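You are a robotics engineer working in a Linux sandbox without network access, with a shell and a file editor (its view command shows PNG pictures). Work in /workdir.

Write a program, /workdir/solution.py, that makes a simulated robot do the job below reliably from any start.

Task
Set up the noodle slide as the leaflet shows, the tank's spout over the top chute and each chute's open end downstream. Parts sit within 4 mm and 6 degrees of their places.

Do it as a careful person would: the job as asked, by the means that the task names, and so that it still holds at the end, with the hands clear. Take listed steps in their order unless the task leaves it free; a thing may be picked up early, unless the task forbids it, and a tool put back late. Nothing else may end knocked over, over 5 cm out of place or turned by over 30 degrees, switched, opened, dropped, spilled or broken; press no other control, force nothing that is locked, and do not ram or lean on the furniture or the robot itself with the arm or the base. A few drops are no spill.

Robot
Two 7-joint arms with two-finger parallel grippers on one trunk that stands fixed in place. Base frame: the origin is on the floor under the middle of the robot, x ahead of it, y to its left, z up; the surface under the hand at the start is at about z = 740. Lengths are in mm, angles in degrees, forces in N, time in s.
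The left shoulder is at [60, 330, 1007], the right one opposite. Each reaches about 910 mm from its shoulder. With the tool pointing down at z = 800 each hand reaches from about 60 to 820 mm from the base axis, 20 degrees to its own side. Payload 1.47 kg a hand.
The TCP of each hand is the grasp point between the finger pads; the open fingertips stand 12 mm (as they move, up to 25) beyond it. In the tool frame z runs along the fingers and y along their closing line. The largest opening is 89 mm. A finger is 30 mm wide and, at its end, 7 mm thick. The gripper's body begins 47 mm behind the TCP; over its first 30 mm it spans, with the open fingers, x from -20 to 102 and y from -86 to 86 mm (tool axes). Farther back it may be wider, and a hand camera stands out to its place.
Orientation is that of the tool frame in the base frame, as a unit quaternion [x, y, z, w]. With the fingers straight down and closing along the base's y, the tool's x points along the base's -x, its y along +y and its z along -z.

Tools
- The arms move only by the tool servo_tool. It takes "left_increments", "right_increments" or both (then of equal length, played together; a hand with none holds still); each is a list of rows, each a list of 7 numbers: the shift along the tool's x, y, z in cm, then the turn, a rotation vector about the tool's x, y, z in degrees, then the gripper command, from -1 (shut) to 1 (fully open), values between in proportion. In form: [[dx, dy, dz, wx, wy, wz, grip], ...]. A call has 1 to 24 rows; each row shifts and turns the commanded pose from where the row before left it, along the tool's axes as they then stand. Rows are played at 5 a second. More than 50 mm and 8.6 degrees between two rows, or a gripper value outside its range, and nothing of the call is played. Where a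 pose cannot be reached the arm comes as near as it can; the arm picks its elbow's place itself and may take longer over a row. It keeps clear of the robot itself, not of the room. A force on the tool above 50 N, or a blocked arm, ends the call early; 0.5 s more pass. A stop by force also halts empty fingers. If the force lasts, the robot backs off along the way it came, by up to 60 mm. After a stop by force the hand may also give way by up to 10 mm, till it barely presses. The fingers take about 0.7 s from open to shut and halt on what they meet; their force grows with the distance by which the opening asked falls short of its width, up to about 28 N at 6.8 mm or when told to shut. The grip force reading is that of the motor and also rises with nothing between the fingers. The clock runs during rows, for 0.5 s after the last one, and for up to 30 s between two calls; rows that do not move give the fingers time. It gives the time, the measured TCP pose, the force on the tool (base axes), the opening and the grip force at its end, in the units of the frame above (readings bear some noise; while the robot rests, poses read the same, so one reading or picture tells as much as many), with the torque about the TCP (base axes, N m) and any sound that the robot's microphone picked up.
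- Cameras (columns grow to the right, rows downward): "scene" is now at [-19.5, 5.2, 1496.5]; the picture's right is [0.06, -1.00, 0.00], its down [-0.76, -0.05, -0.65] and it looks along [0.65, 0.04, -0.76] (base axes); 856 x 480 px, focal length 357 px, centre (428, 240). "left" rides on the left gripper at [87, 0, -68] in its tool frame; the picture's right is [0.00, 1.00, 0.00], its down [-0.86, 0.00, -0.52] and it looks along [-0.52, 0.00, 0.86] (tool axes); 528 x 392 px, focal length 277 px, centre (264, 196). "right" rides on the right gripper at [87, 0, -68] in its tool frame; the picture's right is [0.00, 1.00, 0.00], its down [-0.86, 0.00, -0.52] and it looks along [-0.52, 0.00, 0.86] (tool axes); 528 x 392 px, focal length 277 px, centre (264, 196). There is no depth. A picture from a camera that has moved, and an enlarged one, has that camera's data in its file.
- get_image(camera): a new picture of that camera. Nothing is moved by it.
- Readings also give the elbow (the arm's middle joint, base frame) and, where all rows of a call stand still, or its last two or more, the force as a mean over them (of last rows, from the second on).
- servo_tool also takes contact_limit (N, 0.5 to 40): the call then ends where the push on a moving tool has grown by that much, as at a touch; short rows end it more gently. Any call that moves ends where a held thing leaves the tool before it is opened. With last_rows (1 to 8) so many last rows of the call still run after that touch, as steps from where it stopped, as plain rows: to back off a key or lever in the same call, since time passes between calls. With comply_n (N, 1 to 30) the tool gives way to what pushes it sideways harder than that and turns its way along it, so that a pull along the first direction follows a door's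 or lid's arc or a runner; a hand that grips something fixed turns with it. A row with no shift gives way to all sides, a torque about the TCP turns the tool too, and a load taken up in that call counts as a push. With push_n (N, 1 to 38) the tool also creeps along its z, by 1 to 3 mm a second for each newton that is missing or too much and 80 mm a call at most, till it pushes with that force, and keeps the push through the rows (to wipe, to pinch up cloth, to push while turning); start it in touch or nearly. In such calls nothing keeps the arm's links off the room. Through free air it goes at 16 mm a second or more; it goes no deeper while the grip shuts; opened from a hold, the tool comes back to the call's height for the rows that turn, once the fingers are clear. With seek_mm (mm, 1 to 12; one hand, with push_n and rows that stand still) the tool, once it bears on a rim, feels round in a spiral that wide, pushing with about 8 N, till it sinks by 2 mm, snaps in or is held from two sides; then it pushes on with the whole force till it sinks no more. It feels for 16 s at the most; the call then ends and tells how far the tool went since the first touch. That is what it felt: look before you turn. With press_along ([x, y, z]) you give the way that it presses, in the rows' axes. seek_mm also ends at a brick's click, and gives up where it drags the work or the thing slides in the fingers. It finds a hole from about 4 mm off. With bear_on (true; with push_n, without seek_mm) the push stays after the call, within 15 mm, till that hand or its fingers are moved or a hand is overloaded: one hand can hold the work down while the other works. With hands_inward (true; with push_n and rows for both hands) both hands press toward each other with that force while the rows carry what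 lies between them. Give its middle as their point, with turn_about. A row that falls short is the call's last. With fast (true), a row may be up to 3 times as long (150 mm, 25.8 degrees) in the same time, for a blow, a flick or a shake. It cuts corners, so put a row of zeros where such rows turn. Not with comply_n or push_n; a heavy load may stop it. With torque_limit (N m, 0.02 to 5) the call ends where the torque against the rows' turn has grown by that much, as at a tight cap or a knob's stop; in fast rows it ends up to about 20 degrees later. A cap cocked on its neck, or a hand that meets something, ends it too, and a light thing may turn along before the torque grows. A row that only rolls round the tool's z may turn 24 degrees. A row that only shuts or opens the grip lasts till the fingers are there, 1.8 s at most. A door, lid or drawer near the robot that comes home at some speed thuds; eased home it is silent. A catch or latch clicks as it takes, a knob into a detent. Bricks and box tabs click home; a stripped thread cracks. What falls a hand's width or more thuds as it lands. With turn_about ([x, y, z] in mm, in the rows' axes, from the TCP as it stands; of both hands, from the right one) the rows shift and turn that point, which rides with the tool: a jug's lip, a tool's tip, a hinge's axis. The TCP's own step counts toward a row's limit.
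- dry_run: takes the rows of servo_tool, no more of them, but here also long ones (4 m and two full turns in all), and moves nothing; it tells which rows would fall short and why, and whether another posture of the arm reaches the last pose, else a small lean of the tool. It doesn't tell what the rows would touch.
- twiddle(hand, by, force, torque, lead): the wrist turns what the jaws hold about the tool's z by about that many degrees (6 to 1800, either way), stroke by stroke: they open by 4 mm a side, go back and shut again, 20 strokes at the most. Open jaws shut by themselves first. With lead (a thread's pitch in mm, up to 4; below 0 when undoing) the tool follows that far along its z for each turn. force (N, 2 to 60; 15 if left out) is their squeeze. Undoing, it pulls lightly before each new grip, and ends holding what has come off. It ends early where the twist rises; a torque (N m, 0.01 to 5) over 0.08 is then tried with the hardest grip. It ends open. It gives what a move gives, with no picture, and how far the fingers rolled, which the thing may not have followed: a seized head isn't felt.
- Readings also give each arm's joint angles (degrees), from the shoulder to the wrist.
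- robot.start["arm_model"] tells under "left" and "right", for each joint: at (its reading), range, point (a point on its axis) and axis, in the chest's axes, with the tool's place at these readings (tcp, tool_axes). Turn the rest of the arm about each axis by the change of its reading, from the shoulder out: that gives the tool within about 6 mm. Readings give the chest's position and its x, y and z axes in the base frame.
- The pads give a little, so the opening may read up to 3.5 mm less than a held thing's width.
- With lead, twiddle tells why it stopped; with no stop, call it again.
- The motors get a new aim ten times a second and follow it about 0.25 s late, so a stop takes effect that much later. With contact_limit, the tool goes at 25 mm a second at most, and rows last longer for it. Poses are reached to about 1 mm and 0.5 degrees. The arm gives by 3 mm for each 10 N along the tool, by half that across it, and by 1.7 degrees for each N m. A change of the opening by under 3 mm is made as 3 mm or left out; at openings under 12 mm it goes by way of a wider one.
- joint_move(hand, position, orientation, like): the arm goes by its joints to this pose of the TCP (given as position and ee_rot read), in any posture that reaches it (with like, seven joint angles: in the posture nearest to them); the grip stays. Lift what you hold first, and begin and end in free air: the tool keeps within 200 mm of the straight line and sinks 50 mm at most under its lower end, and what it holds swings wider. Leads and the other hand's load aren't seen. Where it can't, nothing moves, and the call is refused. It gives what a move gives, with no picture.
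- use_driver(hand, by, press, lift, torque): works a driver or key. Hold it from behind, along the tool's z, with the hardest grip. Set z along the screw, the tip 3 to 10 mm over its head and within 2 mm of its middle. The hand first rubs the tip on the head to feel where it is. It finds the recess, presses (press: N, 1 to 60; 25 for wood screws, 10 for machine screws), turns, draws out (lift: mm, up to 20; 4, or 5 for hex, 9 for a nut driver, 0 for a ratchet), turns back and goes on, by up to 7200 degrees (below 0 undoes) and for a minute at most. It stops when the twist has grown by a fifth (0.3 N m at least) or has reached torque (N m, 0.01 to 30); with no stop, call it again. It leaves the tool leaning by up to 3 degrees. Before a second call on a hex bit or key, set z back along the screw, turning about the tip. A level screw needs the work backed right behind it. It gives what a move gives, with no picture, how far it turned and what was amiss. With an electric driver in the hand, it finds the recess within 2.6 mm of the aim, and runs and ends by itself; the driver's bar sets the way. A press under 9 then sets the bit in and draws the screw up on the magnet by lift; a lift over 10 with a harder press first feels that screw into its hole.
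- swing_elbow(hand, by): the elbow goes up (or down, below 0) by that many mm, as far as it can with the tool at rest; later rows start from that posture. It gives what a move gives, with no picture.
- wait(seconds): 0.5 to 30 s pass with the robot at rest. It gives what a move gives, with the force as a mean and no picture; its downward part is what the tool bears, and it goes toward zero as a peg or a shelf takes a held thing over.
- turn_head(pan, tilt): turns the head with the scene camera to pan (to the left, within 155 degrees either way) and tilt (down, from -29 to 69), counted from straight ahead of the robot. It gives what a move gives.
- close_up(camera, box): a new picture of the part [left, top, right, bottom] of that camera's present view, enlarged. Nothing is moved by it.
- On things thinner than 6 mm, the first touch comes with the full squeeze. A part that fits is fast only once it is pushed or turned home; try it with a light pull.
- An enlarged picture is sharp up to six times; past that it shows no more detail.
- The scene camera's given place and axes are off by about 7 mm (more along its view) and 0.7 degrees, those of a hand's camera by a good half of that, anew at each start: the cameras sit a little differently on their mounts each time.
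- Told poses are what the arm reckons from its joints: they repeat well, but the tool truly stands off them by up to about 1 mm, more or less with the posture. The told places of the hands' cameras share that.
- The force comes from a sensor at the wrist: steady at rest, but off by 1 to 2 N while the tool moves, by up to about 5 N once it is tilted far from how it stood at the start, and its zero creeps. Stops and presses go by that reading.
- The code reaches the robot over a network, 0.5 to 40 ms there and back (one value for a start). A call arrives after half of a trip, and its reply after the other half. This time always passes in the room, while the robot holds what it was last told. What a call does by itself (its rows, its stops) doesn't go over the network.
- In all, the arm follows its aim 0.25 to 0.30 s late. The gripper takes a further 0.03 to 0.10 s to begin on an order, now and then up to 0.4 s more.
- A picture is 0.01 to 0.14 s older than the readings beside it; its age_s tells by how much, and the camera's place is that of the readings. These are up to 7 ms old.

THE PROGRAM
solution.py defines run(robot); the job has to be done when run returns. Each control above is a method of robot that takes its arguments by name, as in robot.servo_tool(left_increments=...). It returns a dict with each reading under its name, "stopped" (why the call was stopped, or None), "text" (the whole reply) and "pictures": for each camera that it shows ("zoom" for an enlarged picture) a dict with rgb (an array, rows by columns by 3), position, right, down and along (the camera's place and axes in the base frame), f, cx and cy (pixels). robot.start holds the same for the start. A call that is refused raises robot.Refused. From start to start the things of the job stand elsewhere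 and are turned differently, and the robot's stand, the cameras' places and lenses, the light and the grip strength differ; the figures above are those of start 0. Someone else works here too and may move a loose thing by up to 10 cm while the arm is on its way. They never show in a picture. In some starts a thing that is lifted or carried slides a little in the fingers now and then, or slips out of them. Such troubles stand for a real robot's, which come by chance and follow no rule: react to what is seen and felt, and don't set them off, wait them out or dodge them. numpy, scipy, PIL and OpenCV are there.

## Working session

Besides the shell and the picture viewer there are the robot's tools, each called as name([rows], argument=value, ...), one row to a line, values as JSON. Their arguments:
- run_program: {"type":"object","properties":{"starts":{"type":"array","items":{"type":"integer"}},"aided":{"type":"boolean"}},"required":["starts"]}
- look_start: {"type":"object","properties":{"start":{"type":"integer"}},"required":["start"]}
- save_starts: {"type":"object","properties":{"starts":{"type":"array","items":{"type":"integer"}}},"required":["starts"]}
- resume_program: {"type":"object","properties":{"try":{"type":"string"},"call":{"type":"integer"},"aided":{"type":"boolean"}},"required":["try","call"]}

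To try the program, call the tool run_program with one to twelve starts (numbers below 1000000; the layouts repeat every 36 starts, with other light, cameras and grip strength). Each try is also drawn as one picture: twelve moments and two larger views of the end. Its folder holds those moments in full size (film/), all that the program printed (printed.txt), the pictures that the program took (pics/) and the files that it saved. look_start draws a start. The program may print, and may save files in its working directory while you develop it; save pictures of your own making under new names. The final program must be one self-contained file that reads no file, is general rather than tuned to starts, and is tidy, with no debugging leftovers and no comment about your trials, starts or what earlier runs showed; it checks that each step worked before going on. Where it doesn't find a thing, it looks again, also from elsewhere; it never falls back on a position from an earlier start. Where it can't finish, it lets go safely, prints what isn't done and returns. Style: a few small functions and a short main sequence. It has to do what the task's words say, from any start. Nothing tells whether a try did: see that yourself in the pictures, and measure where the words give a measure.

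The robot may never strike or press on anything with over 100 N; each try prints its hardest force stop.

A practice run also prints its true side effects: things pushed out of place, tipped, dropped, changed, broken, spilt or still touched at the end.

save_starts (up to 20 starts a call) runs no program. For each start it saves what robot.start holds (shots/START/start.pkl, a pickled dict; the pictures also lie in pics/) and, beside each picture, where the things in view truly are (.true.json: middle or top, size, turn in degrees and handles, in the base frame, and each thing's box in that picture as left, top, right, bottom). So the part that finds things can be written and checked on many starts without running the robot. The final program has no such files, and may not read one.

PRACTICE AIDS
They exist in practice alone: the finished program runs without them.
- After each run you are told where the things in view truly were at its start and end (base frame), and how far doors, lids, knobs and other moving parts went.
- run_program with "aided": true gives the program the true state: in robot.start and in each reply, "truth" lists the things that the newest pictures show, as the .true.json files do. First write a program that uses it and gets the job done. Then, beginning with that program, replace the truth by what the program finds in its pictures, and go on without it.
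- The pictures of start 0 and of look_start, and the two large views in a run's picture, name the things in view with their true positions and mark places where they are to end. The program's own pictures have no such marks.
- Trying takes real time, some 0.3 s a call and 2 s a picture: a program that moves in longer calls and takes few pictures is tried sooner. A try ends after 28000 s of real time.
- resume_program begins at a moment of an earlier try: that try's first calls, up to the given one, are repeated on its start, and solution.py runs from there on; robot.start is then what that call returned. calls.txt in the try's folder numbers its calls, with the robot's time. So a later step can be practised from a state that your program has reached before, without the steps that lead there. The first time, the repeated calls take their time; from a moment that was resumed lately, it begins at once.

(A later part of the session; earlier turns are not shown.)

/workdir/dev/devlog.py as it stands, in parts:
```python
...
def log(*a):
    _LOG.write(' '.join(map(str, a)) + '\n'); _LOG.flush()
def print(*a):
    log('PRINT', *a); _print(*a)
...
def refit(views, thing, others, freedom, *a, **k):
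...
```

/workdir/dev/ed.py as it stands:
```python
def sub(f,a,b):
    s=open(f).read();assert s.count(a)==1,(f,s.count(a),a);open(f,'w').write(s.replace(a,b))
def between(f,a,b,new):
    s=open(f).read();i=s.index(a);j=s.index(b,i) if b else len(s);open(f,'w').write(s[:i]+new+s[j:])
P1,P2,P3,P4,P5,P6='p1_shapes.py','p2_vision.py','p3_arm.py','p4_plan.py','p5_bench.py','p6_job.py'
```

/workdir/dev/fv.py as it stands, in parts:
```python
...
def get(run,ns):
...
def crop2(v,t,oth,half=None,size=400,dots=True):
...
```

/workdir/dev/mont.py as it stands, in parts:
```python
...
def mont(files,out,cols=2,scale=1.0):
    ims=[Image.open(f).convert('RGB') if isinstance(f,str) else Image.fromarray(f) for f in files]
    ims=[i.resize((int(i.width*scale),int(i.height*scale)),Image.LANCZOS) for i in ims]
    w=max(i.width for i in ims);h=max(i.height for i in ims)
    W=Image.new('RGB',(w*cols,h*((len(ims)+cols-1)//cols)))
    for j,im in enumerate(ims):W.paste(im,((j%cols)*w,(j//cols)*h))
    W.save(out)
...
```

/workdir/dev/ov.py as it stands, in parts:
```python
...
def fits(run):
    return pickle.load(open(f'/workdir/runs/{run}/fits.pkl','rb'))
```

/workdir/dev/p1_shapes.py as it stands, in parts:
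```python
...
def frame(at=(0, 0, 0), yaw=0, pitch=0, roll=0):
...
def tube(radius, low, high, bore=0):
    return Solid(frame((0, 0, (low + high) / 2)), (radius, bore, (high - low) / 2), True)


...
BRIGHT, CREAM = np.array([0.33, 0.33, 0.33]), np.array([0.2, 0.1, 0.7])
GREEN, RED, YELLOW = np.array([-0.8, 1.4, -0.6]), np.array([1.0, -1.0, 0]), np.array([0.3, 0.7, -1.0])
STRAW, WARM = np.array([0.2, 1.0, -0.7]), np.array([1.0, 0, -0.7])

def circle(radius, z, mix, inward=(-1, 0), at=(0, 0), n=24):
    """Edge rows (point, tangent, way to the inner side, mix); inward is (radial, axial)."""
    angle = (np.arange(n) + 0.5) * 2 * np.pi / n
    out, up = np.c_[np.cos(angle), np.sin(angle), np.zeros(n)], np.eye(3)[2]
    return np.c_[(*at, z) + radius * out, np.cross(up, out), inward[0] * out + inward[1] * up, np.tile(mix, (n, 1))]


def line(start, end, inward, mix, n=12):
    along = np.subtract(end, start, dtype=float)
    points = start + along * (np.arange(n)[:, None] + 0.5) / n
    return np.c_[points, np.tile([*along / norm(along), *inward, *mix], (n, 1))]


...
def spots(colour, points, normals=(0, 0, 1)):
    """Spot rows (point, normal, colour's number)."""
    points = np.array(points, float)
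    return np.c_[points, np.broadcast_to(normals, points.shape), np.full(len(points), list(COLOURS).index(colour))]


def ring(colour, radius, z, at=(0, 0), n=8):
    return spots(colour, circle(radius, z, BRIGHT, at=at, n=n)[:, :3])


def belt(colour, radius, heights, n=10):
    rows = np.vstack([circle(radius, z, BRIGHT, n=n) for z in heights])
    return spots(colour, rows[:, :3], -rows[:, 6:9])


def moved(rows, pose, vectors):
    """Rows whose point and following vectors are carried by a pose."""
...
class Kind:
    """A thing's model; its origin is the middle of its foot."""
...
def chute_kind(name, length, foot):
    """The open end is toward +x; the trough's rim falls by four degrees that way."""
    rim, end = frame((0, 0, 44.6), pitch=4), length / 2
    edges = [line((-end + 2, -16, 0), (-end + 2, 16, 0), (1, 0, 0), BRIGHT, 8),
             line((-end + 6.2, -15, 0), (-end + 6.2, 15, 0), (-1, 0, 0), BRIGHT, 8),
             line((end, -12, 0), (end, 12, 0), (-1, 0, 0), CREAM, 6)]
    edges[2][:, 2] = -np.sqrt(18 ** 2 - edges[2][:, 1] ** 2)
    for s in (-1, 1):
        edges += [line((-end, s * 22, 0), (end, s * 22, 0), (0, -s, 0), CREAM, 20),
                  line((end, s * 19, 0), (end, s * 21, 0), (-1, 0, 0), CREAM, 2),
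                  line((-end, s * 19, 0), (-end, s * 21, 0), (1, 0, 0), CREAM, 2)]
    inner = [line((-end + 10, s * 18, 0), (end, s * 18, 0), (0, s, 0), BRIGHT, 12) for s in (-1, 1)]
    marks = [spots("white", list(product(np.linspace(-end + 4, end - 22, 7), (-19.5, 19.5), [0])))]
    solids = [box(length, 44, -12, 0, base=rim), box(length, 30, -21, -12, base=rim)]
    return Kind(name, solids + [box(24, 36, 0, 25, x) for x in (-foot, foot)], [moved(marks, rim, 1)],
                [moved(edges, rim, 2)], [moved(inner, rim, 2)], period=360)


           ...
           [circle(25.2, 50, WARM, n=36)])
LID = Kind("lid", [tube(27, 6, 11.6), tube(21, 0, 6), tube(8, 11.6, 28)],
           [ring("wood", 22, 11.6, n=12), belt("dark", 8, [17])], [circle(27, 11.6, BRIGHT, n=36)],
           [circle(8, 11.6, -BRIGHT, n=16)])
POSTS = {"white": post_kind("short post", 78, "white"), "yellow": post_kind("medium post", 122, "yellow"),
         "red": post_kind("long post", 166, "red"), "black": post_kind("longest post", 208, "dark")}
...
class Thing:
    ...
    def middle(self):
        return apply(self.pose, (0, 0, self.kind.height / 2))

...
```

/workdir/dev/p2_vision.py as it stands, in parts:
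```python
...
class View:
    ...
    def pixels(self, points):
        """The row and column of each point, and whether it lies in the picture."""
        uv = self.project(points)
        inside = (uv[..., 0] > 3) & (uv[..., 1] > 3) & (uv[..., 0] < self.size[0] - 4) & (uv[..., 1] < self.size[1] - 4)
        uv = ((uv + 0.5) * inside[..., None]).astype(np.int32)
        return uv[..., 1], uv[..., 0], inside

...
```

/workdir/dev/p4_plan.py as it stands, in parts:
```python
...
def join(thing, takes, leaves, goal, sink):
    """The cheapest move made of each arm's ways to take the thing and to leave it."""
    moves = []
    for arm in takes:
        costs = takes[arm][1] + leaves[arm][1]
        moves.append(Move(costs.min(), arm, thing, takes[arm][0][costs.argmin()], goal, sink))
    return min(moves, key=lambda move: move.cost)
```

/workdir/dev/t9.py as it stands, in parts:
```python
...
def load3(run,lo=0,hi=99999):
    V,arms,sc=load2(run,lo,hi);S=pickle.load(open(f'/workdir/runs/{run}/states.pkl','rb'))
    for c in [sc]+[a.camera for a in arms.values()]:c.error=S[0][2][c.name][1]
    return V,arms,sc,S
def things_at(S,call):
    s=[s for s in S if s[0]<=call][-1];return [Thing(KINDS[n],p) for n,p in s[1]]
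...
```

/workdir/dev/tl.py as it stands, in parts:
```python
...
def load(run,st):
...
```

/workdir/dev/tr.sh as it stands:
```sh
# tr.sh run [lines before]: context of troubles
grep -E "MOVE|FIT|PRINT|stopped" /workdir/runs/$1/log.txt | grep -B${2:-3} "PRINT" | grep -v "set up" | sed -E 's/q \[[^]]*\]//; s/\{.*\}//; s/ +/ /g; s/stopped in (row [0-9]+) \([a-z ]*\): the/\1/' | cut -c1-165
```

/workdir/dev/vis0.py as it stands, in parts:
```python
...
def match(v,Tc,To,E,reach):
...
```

View /workdir/pics/m.png

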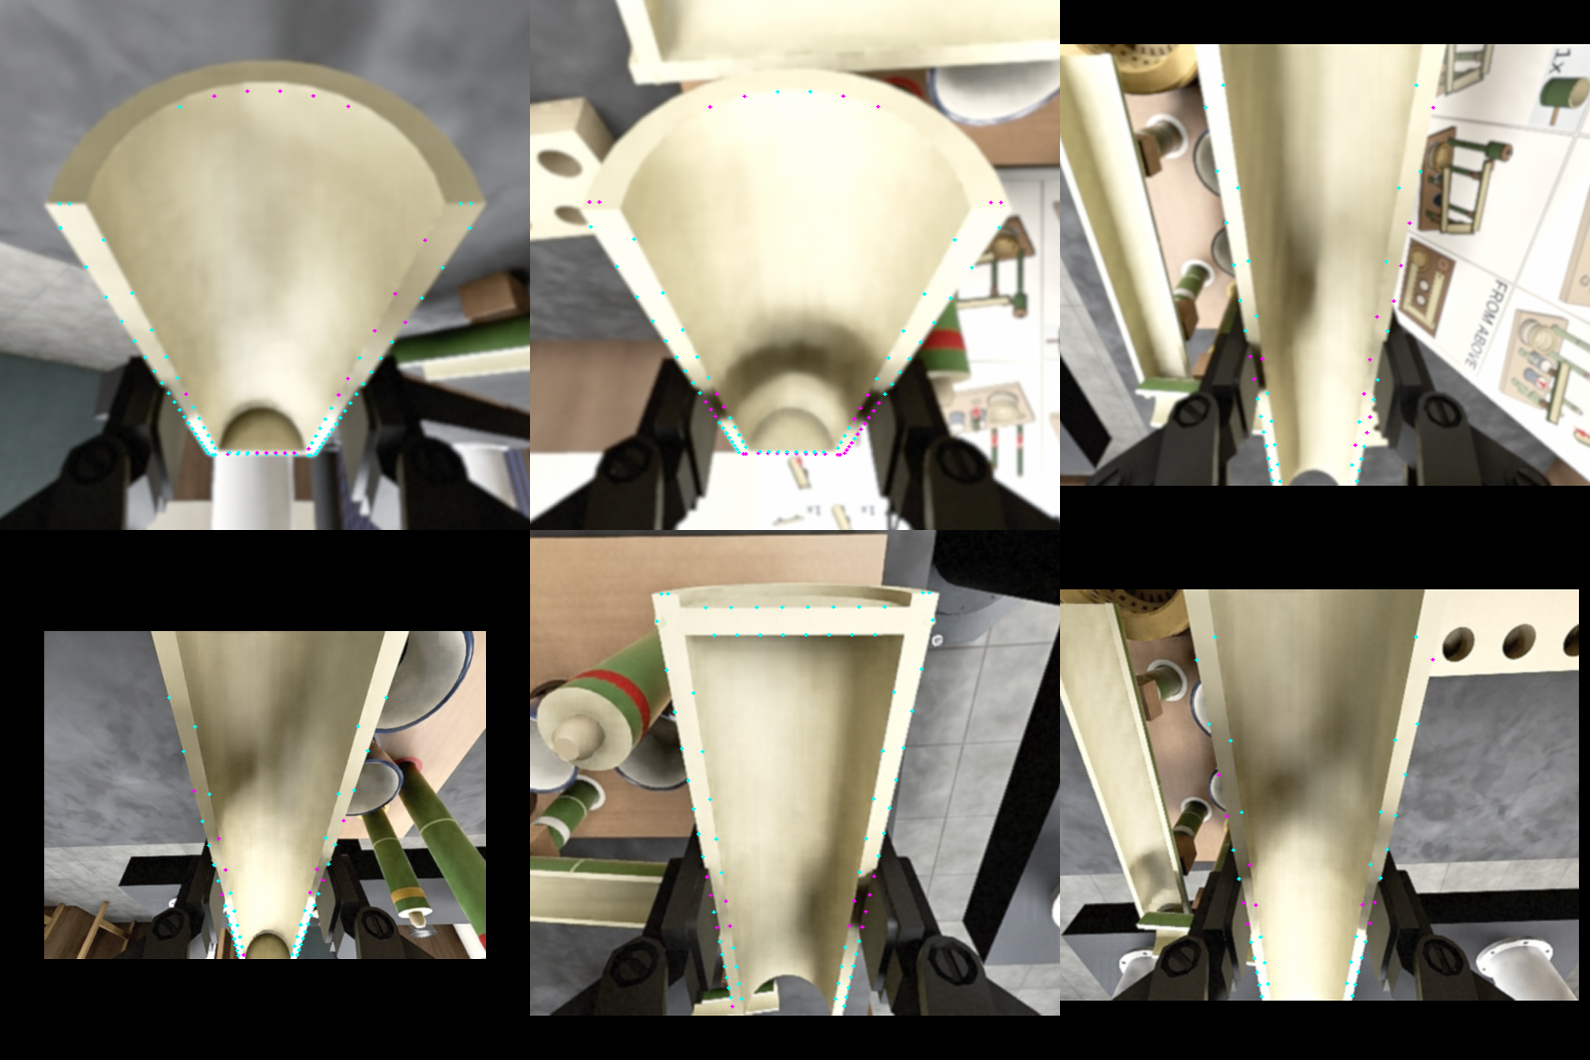

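```bash
cd /workdir/dev && cat > pecks.py <<'E'
import sys,re
for run in sys.argv[1:]:
    out=[];cur=None
    for l in open(f'/workdir/runs/{run}/log.txt'):
        if l.startswith('MOVE'):
            m=re.match(r'MOVE (.*) (left|right) cost (\S+) sink (\S+) \[(.*?)\]',l);cur=[''.join(w[0]+w[-1] for w in m[1].split()),m[2][0],int(m[3]),m[4]=='0',0,0,m[5].split()[4].rstrip('.'),''];out.append(cur)
        elif cur and "'contact_limit': 5" in l:cur[4]+=1
        elif cur and l.startswith('PRINT') and 'set up' not in l:cur[7]+='!'
    print(run[4:],' '.join(f"{'R:' if c[3] else ''}{c[0]}{'' if c[4]==1 else '*%d'%c[4]}{'(c%d p%s)'%(c[2],c[6]) if c[2]>45 else ''}{c[7]}" for c in out))
E
python3 pecks.py $(cd ../runs; ls -d 012*); for s in 8 13; do sh tr.sh 012_start$s 18 | grep -E "measure_load short chute" | head -4; done; sh tr.sh 012_start11 4; grep -B6 "PRINT stopped" ../runs/012_start11/log.txt | cut -c1-200
```

```text
start0 pl sr cp cp stpt mmpt mmpt lgpt stpt lgpt ltpt*0! ltpt*0! ltpt*0! ltpt*0! ltpt*0!!
start10 pl*0! pl sr cp cp stpt ltpt mmpt mmpt lgpt lgpt stpt lgce stce lgce tk ld*3 ld
start11 pl sr*0! sr cp cp stpt stpt ltpt mmpt mmpt lgpt lgpt lgce stce lgce tk ld(c74 p38)!!
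start12 pl sr cp cp stpt ltpt stpt mmpt mmpt lgpt lgpt lgce*0! lgce stce R:lgce(c60 p-0) lgce tk ld ld
start13 pl sr cp cp*0! cp stpt ltpt mmpt mmpt lgpt lgpt stpt lgce stce*8! stce lgce tk ld(c74 p38)
start2 pl sr cp cp stpt stpt mmpt mmpt ltpt lgpt lgpt lgce stce lgce tk ld(c90 p38)
start3 pl sr cp cp stpt stpt mmpt mmpt lgpt lgpt ltpt*0! ltpt lgce stce*8! stce lgce tk ld(c98 p38)
start4 pl sr cp cp stpt ltpt mmpt mmpt lgpt lgpt stpt lgce stce lgce tk ld(c65 p25)
start6 pl sr cp cp stpt ltpt mmpt mmpt lgpt lgpt!!
start7 pl sr*0! sr cp cp stpt ltpt lgpt mmpt lgpt mmpt stpt lgce stce lgce tk ld*2
start8 pl sr cp cp stpt ltpt mmpt mmpt lgpt lgpt stpt lgce stce*8! stce*0! stce lgce tk ld ld
start9 pl sr cp cp mmpt mmpt lgpt(c46 p25) stpt! stpt ltpt(c74 p55) lgpt*0(c64 p55)! lgpt*0(c64 p55)! lgpt*0(c64 p55)! lgpt*0(c64 p55)!!
 FIT76 measure_load short chute sup 0.76 n128 [0.9] d [ 1.93 0.74 -0.06 0.29 0.03 -0.03] at [414.3 549. 771.4] tilt 0.7 sh [ 1.3 -1.1 0.5]
 FIT77 measure_load short chute sup 0.75 n92 [0.9] d [ 2.44 0.48 -0.1 0.16 0.78 0.18] at [ 474.9 -103.8 885.8] tilt 0.6 sh [ 1.2 0.6 -0.1]
 FIT78 measure_load short chute sup 0.72 n89 [0.9] d [-1.45 0.55 0.1 0.24 -0.09 0.05] at [ 479.5 -105.9 883.9] tilt 0.3 sh [1.1 0.5 0.2]
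 FIT79 measure_load short chute sup 0.74 n88 [0.9] d [-0.98 0.72 -0.37 0.22 -0.02 0.08] at [ 479.6 -106. 884.4] tilt 0.4 sh [0.9 0.4 0.3]
 FIT79 measure_load short chute sup 0.74 n133 [0.9] d [-2.28 -1.38 0.49 0.13 -0.21 -0.03] at [383.3 533.6 770.8] tilt 0.2 sh [-2.7 -0.7 -0.5]
 FIT80 measure_load short chute sup 0.68 n102 [0.8] d [ 2.35 0.56 -0.18 0.3 0.29 0.13] at [537.2 -92.4 886.8] tilt 0.3 sh [-0.1 0.5 0.4]
 FIT81 measure_load short chute sup 0.66 n101 [0.9] d [3.07 0.63 0.21 0.29 0.19 0.01] at [533.8 -94.5 883.3] tilt 0.5 sh [0.2 0.3 0.3]
 FIT82 measure_load short chute sup 0.62 n115 [0.9] d [-1.21 0.52 0.12 0.26 0.41 -0.04] at [538.5 -93.5 883.7] tilt 0.5 sh [0.1 0.7 0.1]
 FIT9 transfer pail sup 0.97 n128 [0.9] d [-0.02 0.14 -0.11 0.05 -0.06 -0.03] at [530.8 105.8 763.9] tilt 0.0 sh [-0.7 -0.4 -0.2]
MOVE strainer right cost 5 sink 26 [ -7. 512. -220. 22. -0. 0.] [530.8 105.8 783. ] cpu 32
 FIT10 follow_thing strainer sup 0.91 n57 [0.8] d [0.39 0.35 0.08 0. 0. 0. ] at [ 580.6 -439.3 740.1] tilt 0.0 sh [0. 0. 0.]
 c80 t=143.6 servo n=8 r [569.3, -395.3, 804.2] F [0.2, 0.1, 0.1] w 41.9 row 8 force on the tool changed by as much as was asked; the 
PRINT row 8 force on the tool changed by as much as was asked; the commanded pose now lies on the row's line, as far along as the tool got
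--
 FIT98 measure_load lid sup 0.55 n66 [0.2 1. ] d [-0.27 0.7 -0.16 -0.16 0.5 -0.25] at [ 635.4 152. 1029.8] tilt 0.5 sh [ 0.1 -0.5 0.3]
 FIT99 transfer lid sup 0.69 n89 [0.9 1. ] d [-0.87 0.35 0.21 -0.5 -2.07 -0.02] at [ 635.2 151.7 1017.3] tilt 2.5 sh [-0.1 -0.6 0.1]
 FIT100 check pail sup 0.00 n0 [] d [ 0. -0. 0. 0. -0. -0.] at [530.8 105.8 763.9] tilt 0.0 sh [0. 0. 0.]
 FIT101 check medium post sup 0.11 n56 [0.8 0. ] d [-2.79 0.14 -0.01 -0. -0. -0. ] at [ 591.5 -142.3 746.8] tilt 0.3 sh [0. 0. 0.]
PRINT no medium post is to be found
PRINT Not in place: medium post
  c77 t=139.5 servo n=1 r [569.0, -395.2, 857.3] q [-35  18  30 116 -12  49 -14] F [0.1, -0.2, 0.0] w 41.9    
  c78 t=140.5 wait n=0 r [568.6, -395.2, 857.3] q [-35  18  30 116 -12  49 -14] F [-0.3, -0.1, -0.2] w 41.9    
  c79 get_image {'camera': 'right'}
    FIT10 follow_thing strainer sup 0.91 n57 [0.8] d [0.39 0.35 0.08 0.   0.   0.  ] at [ 580.6 -439.3  740.1] tilt 0.0 sh [0. 0. 0.]
  c80 t=143.6 servo n=8 r [569.3, -395.3, 804.2] q [-35  24  29 117 -18  42 -10] F [0.2, 0.1, 0.1] w 41.9 {'contact_limit': 6} stopped in row 8 (right hand): the force on the tool changed by as much a
      T [('woven strainer', (603.0, -346.0, 760.0), -175.0, 0)]
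PRINT stopped in row 8 (right hand): the force on the tool changed by as much as was asked; the commanded pose now lies on the row's line, as far along as the tool got
```

```bash
cd /workdir/dev && python3 - <<'E'
from fv import *
L=pickle.load(open('/workdir/runs/012_start2/log.pkl','rb'));print({(t['centre'][2],tuple(t['foot_top_z']),tuple(t['size']),t['tilt']) for n,k,r in L[-25:] for t in r.get('truth',[]) if t['name']=='tank lid'});del L
ims=[]
for run in ('012_start10','012_start12'):
    F=pickle.load(open(f'/workdir/runs/{run}/fits.pkl','rb'));ns=[i for i,f in enumerate(F) if f['kind']=='lid' and f['who']!='check']
    print([(i,F[i]['who'][:4]) for i in ns])
    tr=[i for i in ns if F[i]['who']=='transfer'][0]
    for f,vs,t0,t1,oth in get(run,[ns[0],ns[2],tr-1,tr]):
        ims+=[crop2(v,t1,oth,size=266) for v in vs]
    ims=ims[:-6]+ims[-5:] if 0 else ims
mont(ims,'/workdir/pics/m.png',7)
E
grep -E "FIT.* lid|stopped.*w 1[56]" ../runs/012_start10/log.txt | sed -E 's/q \[[^]]*\]//; s/\{.*//; s/ +/ /g' | cut -c1-165 | head -16
```

```text
set()
[(96, 'foll'), (97, 'foll'), (98, 'meas'), (99, 'meas'), (100, 'meas'), (101, 'meas'), (102, 'meas'), (103, 'tran'), (104, 'foll'), (105, 'foll'), (106, 'meas'), (107, 'meas'), (108, 'tran')]
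[(102, 'foll'), (103, 'foll'), (104, 'meas'), (105, 'meas'), (106, 'tran'), (107, 'foll'), (108, 'foll'), (109, 'meas'), (110, 'meas'), (111, 'meas'), (112, 'tran')]
 c129 t=204.6 servo n=17 l [385.2, 403.5, 829.7] F [-0.7, 0.1, 0.7] w 18.0 
 FIT96 follow_thing lid sup 1.00 n46 [1. 0.6] d [ 1.27 -1.89 -0.41 0. 0. 0. ] at [ 443.3 -211.7 739.6] tilt 0.0 sh [0. 0. 0.]
 FIT97 follow_thing lid sup 0.91 n33 [0.8 1. ] d [-0.38 0.45 -0.02 0. 0. 0. ] at [ 442.9 -211.2 739.5] tilt 0.0 sh [0. 0. 0.]
 FIT98 measure_load lid sup 0.70 n64 [0.8 1. ] d [-2.13 0.59 1.85 -0.1 -0.85 -0. ] at [ 440.7 -208.3 769.4] tilt 1.0 sh [-1.3 1.1 -0.5]
 FIT99 measure_load lid sup 0.70 n67 [0.9 0.7] d [-1.19 -1.07 0.41 0.06 0.38 0.09] at [ 507. 381.1 1032.4] tilt 0.2 sh [-0.7 0.6 -0.2]
 FIT100 measure_load lid sup 0.71 n68 [0.8 1. ] d [-0.73 -0.6 0.39 0.07 -0.1 0.07] at [ 506.3 381.3 1030.4] tilt 0.1 sh [-0.6 0.3 0. ]
 FIT101 measure_load lid sup 0.65 n69 [0.9 0.9] d [-0.51 -0.29 -0.48 0.05 0.49 0.07] at [ 506.6 382.5 1030. ] tilt 0.6 sh [-0.7 0.8 0. ]
 FIT102 measure_load lid sup 0.66 n67 [0.9 1. ] d [-0.66 -0.77 0.14 0.11 0.65 0.1 ] at [ 506.9 382.3 1029.7] tilt 0.6 sh [-0.7 0.6 0. ]
 FIT103 transfer lid sup 0.77 n90 [1. 0.8] d [-0.66 -0.32 1. 3.36 -3.82 -0.11] at [ 506.7 382.1 1015.8] tilt 5.0 sh [-0.9 0.4 0.4]
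 FIT104 follow_thing lid sup 0.80 n46 [1. 0.8] d [ 1.74 -0.51 0.2 0. 0. 0. ] at [ 508.4 381.5 1016. ] tilt 5.0 sh [0. 0. 0.]
 FIT105 follow_thing lid sup 0.63 n35 [1. 0.8] d [0.28 0.02 0.26 0. 0. 0. ] at [ 508.7 381.6 1016.3] tilt 5.0 sh [0. 0. 0.]
 FIT106 measure_load lid sup 0.71 n72 [1. 1.] d [-0.21 -0.79 1.24 -0.07 0.44 0.09] at [ 508.5 382.2 1046.5] tilt 5.5 sh [-0.9 0.5 0.5]
 FIT107 measure_load lid sup 0.59 n68 [0.8 1. ] d [-0.12 -0.25 -0.16 0.16 -0.65 0.09] at [ 506.5 381.9 1031.5] tilt 0.7 sh [-0.2 0.3 0.1]
 FIT108 transfer lid sup 0.92 n89 [1. 0.8] d [-1. 0.11 1.41 -0.5 0.01 -0.09] at [ 506.5 381.9 1016.2] tilt 0.2 sh [-0.3 0.6 0.2]
```

View /workdir/pics/m.png

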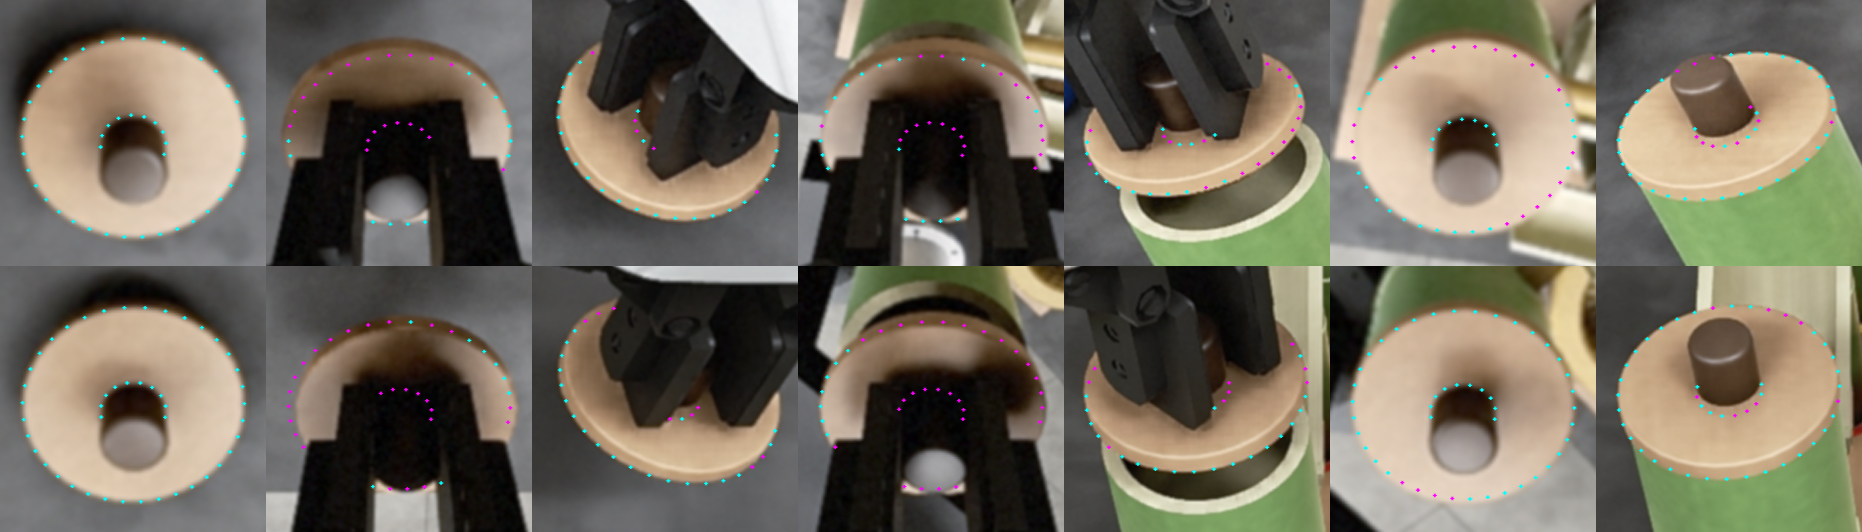

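```bash
cd /workdir/dev && python3 - <<'E'
from ed import *
between(P1,'LID = Kind(','POSTS = {','''LID = Kind("lid", [tube(27, 7, 12), tube(21, 0, 7), tube(8, 12, 28)], [ring("wood", 22, 12, n=12), belt("dark", 8, [18])],
           [circle(26.8, 11.8, ROSY, n=36), circle(26.8, 7.3, ROSY, (0, 1), n=36)], [circle(8, 12, -BRIGHT, (0, 1), n=16)],
           rounded=True)
''')
sub(P1,"STRAW, WARM = np.array([0.2, 1.0, -0.7]), np.array([1.0, 0, -0.7])","STRAW, WARM, ROSY = np.array([0.2, 1.0, -0.7]), np.array([1.0, 0, -0.7]), np.array([1.2, -0.9, 0])")
between(P1,"    edges = [line((-end + 2, -16, 0)","    marks = [spots(\"white\", list(product(np.linspace(-end + 4",'''    arc = moved([circle(22, 0, CREAM, (0, -1), n=24)], frame((end, 0, 0), pitch=90), 2)
    edges = [line((-end + 2, -16, 0), (-end + 2, 16, 0), (1, 0, 0), BRIGHT, 8),
             line((-end + 6.2, -15, 0), (-end + 6.2, 15, 0), (-1, 0, 0), BRIGHT, 8)]
    for s in (-1, 1):
        edges += [line((-end, s * 22, 0), (end, s * 22, 0), (0, -s, 0), CREAM, 24),
                  line((end, s * 19, 0), (end, s * 21, 0), (-1, 0, 0), CREAM, 2),
                  line((-end, s * 19, 0), (-end, s * 21, 0), (1, 0, 0), CREAM, 2)]
    inner = [line((-end + 10, s * 18, 0), (end, s * 18, 0), (0, s, 0), BRIGHT, 12) for s in (-1, 1)]
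''')
E
python3 - <<'E'
from fv import *
V,arms,sc,S=load3('012_start6',0,75);th=things_at(S,S[0][0]);print([(v.call,v.camera.name) for v in V],S[0][0])
t=Thing(POSTS['white'],frame((765,-337,740)));ims=[]
for v in V:
    if v.call<S[0][0] and v.pixels(t.middle[None])[2][0] and v.call>20:
        ims.append(crop2(v,t,th,size=260));r=refit([v],t,th,(4,4,.3,0,0,0));print(v.call,'%.2f'%r.support,r.in_sight,np.round(r.colours,1),'%.2f'%r.certainty)
r=refit([v for v in V if 20<v.call<S[0][0]],t,th,(4,4,.3,0,0,0));print(r.support,r.colours,r.certainty)
mont(ims,'/workdir/pics/m.png',6)
E
```

```text
[(6, 'scene'), (7, 'scene'), (11, 'left'), (14, 'left'), (17, 'left'), (27, 'right'), (30, 'right'), (33, 'right'), (39, 'scene'), (40, 'scene'), (41, 'scene'), (42, 'scene'), (43, 'scene'), (44, 'scene'), (48, 'right'), (55, 'left'), (61, 'right'), (67, 'left'), (71, 'left')] 79
33 0.70 79 [1. 1.] 0.70
42 0.75 53 [1. 1.] 0.75
43 0.72 53 [1. 1.] 0.72
48 0.57 120 [1.] 0.23
0.6688524590163935 [np.float32(0.9310345), np.float32(0.94480836)] 0.6688524590163935
```

View /workdir/pics/m.png

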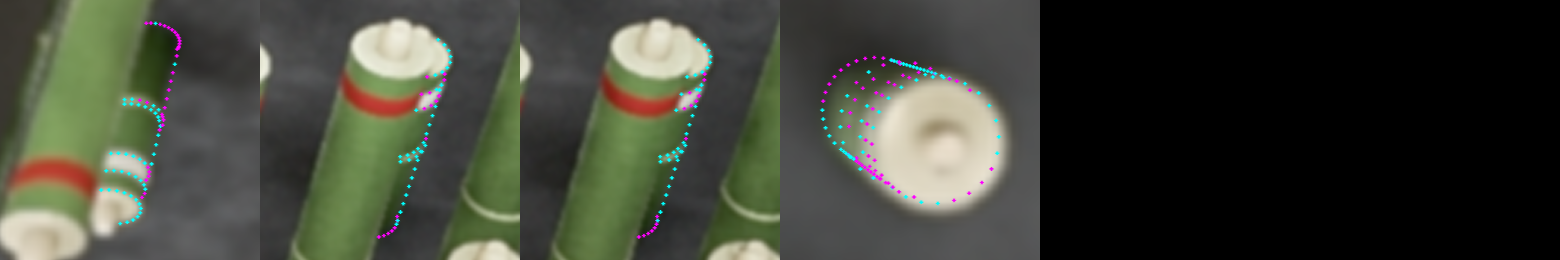

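```bash
cd /workdir && for s in 7 8; do grep -B9 -A9 "PRINT stopped" runs/012_start$s/log.txt | sed -E 's/q \[[^]]*\]//; s/ +/ /g' | cut -c1-190; echo; done; cd dev; python3 slides.py $(cd ../runs; ls -d 012*) 2>&1 | grep -v "strainer.*(+1)\|(+1).*strainer\|holds" | cut -c5-150 | head -60; python3 moved.py $(cd ../runs; ls -d 012*) 2>&1 | cut -c5-200 | head -30
```

```text
 FIT11 follow_thing strainer sup 0.84 n56 [0.9] d [ 1.57 -1.02 0.32 0. 0. 0. ] at [ 464.4 -292.4 740.3] tilt 0.0 sh [0. 0. 0.]
 c82 t=139.7 servo n=8 r [441.7, -253.4, 787.1] F [-0.1, 0.2, -0.1] w 41.9 {'contact_limit': 6} 
 c83 t=140.7 wait n=0 r [441.6, -253.5, 787.0] F [-0.2, 0.2, -0.1] w 41.9 
 c84 get_image {'camera': 'right'}
 FIT12 follow_thing strainer sup 0.75 n44 [0.8] d [0.46 0.07 0.73 0. 0. 0. ] at [ 464.9 -292.3 741. ] tilt 0.0 sh [0. 0. 0.]
 c85 t=141.9 servo n=1 r [441.8, -253.6, 787.6] F [0.5, -0.3, 1.4] w 19.3 
 T [('woven strainer', (463.0, -292.0, 760.0), -88.0, 0)]
 c86 t=143.5 servo n=4 r [441.4, -253.3, 819.1] F [0.2, 0.1, -0.1] w 0.0 stopped in row 4 (right hand): the held thing left the tool; the commanded pose is now the 
 T [('woven strainer', (495.0, -306.0, 761.0), -108.0, 2)]
PRINT stopped in row 4 (right hand): the held thing left the tool; the commanded pose is now the measured one
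 c87 t=145.0 servo n=5 r [441.7, -253.1, 889.1] F [-0.3, -0.2, -0.1] w 0.0 
 T [('woven strainer', (495.0, -306.0, 760.0), -109.0, 0)]
 c88 t=146.1 wait n=0 r [441.7, -253.1, 888.8] F [-0.4, -0.1, -0.1] w 0.0 
 c89 get_image {'camera': 'right'}
 c90 t=148.2 servo n=7 r [441.4, -253.5, 1149.9] F [0.1, 0.2, 0.1] w 0.0 
 c91 t=151.4 servo n=13 r [229.0, -678.7, 1151.6] F [0.1, -0.2, 0.0] w 0.0 
 c92 t=152.2 servo n=1 r [230.4, -680.2, 1149.4] F [0.1, 0.0, 0.0] w 0.0 
 c93 close_up {'camera': 'scene', 'box': [429, 213, 686, 358]}
 c94 close_up {'camera': 'scene', 'box': [274, 214, 532, 358]}

 T [('short bamboo chute', (629.0, -80.0, 765.0), -90.0, 0)]
 c547 t=632.5 servo n=4 r [629.7, -79.9, 818.4] F [1.1, 0.9, -1.4] w 43.6 
 T [('short bamboo chute', (629.0, -80.0, 796.0), -90.0, 0)]
 c548 t=633.5 wait n=0 r [630.1, -79.9, 818.5] F [1.2, 0.8, -1.3] w 43.6 
 c549 get_image {'camera': 'right'}
 c550 close_up {'camera': 'scene', 'box': [351, 170, 545, 279]}
 FIT92 measure_load short chute sup 0.79 n160 [0.9] d [ 0.48 1.61 -0.34 -0.42 -0.22 0.68] at [631.5 -79.6 771.1] tilt 0.5 sh [0.4 0.5 0.1]
 c551 t=635.3 servo n=5 r [629.6, -80.8, 961.8] F [0.7, 0.6, -0.6] w 0.0 stopped in row 5 (right hand): the held thing left the tool; the commanded pose is now the 
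 T [('short bamboo chute', (644.0, -109.0, 765.0), -95.0, 0)]
PRINT stopped in row 5 (right hand): the held thing left the tool; the commanded pose is now the measured one
 c552 t=637.0 servo n=5 r [629.7, -80.5, 1032.4] F [0.7, 0.7, -0.2] w 0.0 
 c553 t=638.0 wait n=0 r [629.7, -80.6, 1032.1] F [0.8, 0.9, -0.5] w 0.0 
 c554 get_image {'camera': 'right'}
 c555 t=639.5 servo n=4 r [597.0, -95.7, 1149.7] F [0.6, 0.6, -0.4] w 0.0 
 c556 t=644.8 servo n=24 r [255.6, -679.9, 1145.8] F [1.2, 0.5, -0.3] w 0.0 
 c557 t=645.5 servo n=1 r [230.5, -682.5, 1144.2] F [1.4, 0.5, -0.7] w 0.0 
 c558 t=646.2 servo n=1 r [229.6, -682.5, 1148.2] F [0.9, 1.0, -0.2] w 0.0 
 c559 t=647.5 joint n=0 r [229.7, -679.6, 1150.5] F [0.8, 1.0, -0.2] w 0.0 
 c560 close_up {'camera': 'scene', 'box': [428, 215, 700, 367]}

start0 c115(+19) servo woven strainer d_tool [ 0.7 -0.7  2.3] tilt 2 exp 3 w 18.1 
start3 c625(+7) servo bamboo water tank d_tool [0.4 0.9 2.9] tilt 1 exp 1 w 50.2 
start7 c87(+2) servo woven strainer d_tool [-0.7 -0.2 71.2] tilt 0 exp 0 w 0.0 
start7 c90(+5) servo woven strainer d_tool [ -0.9   0.3 260.7] tilt 0 exp 0 w 0.0 
start7 c91(+6) servo woven strainer d_tool [-237.7 -473.7    2.6] tilt 0 exp 0 w 0.0 
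start7 c557(+6) servo bamboo water tank d_tool [-1.7 -0.4  6. ] tilt 1 exp 0 w 50.0 
start8 c451(+13) servo short bamboo chute d_tool [ 1.2 -2.2  0.7] tilt 4 exp 1 w 43.2 
start8 c551(+5) servo short bamboo chute d_tool [-28.9  13.6 174.4] tilt 0 exp 0 w 0.0 stopped in row 5 (right hand): the held thing left the tool
start8 c552(+6) servo short bamboo chute d_tool [-0.3 -0.3 70.6] tilt 0 exp 0 w 0.0 
start8 c555(+9) servo short bamboo chute d_tool [ 14.6  31.9 117.6] tilt 0 exp 0 w 0.0 
start8 c556(+10) servo short bamboo chute d_tool [-259.8 -674.1    1.7] tilt 0 exp 1 w 0.0 
start8 c557(+11) servo short bamboo chute d_tool [-55.4   7.3  -3.2] tilt 0 exp 1 w 0.0 
start8 c558(+12) servo short bamboo chute d_tool [-0.7 -1.   2.7] tilt 0 exp 1 w 0.0 
start10 c46 t107 catch pail [438.0, -64.0, 762.0] -> [439.0, -74.0, 763.0] tilt 0 hand left [32. 33. 96.] g-0.3
start10 c47 t108 catch pail [439.0, -74.0, 763.0] -> [447.0, -129.0, 762.0] tilt 0 hand left [30. 43. 95.] g-0.3
start11 c80 t144 woven strainer [580.0, -440.0, 760.0] -> [603.0, -346.0, 760.0] tilt 0 hand right [-11.  45.  44.] g-0.1
start12 c421 t514 long bamboo chute [560.0, 295.0, 766.0] -> [535.0, 305.0, 767.0] tilt 0 hand left [ 0. -2. 90.] g0.4
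start12 c422 t516 long bamboo chute [535.0, 305.0, 767.0] -> [495.0, 321.0, 766.0] tilt 0 hand left [ 25. -12.  90.] g0.4
start13 c149 t216 dipping cup [355.0, -101.0, 765.0] -> [342.0, -21.0, 765.0] tilt 0 hand right [-0.  0. 25.] g0.7
start4 c506 t631 long bamboo chute [520.0, 31.0, 943.0] -> [518.0, 32.0, 938.0] tilt 0 hand left [ 1.  1. 20.] g0.4
start7 c86 t144 woven strainer [466.0, -292.0, 760.0] -> [495.0, -306.0, 761.0] tilt 2 hand right [-25.  39.  59.] g-1.0
```

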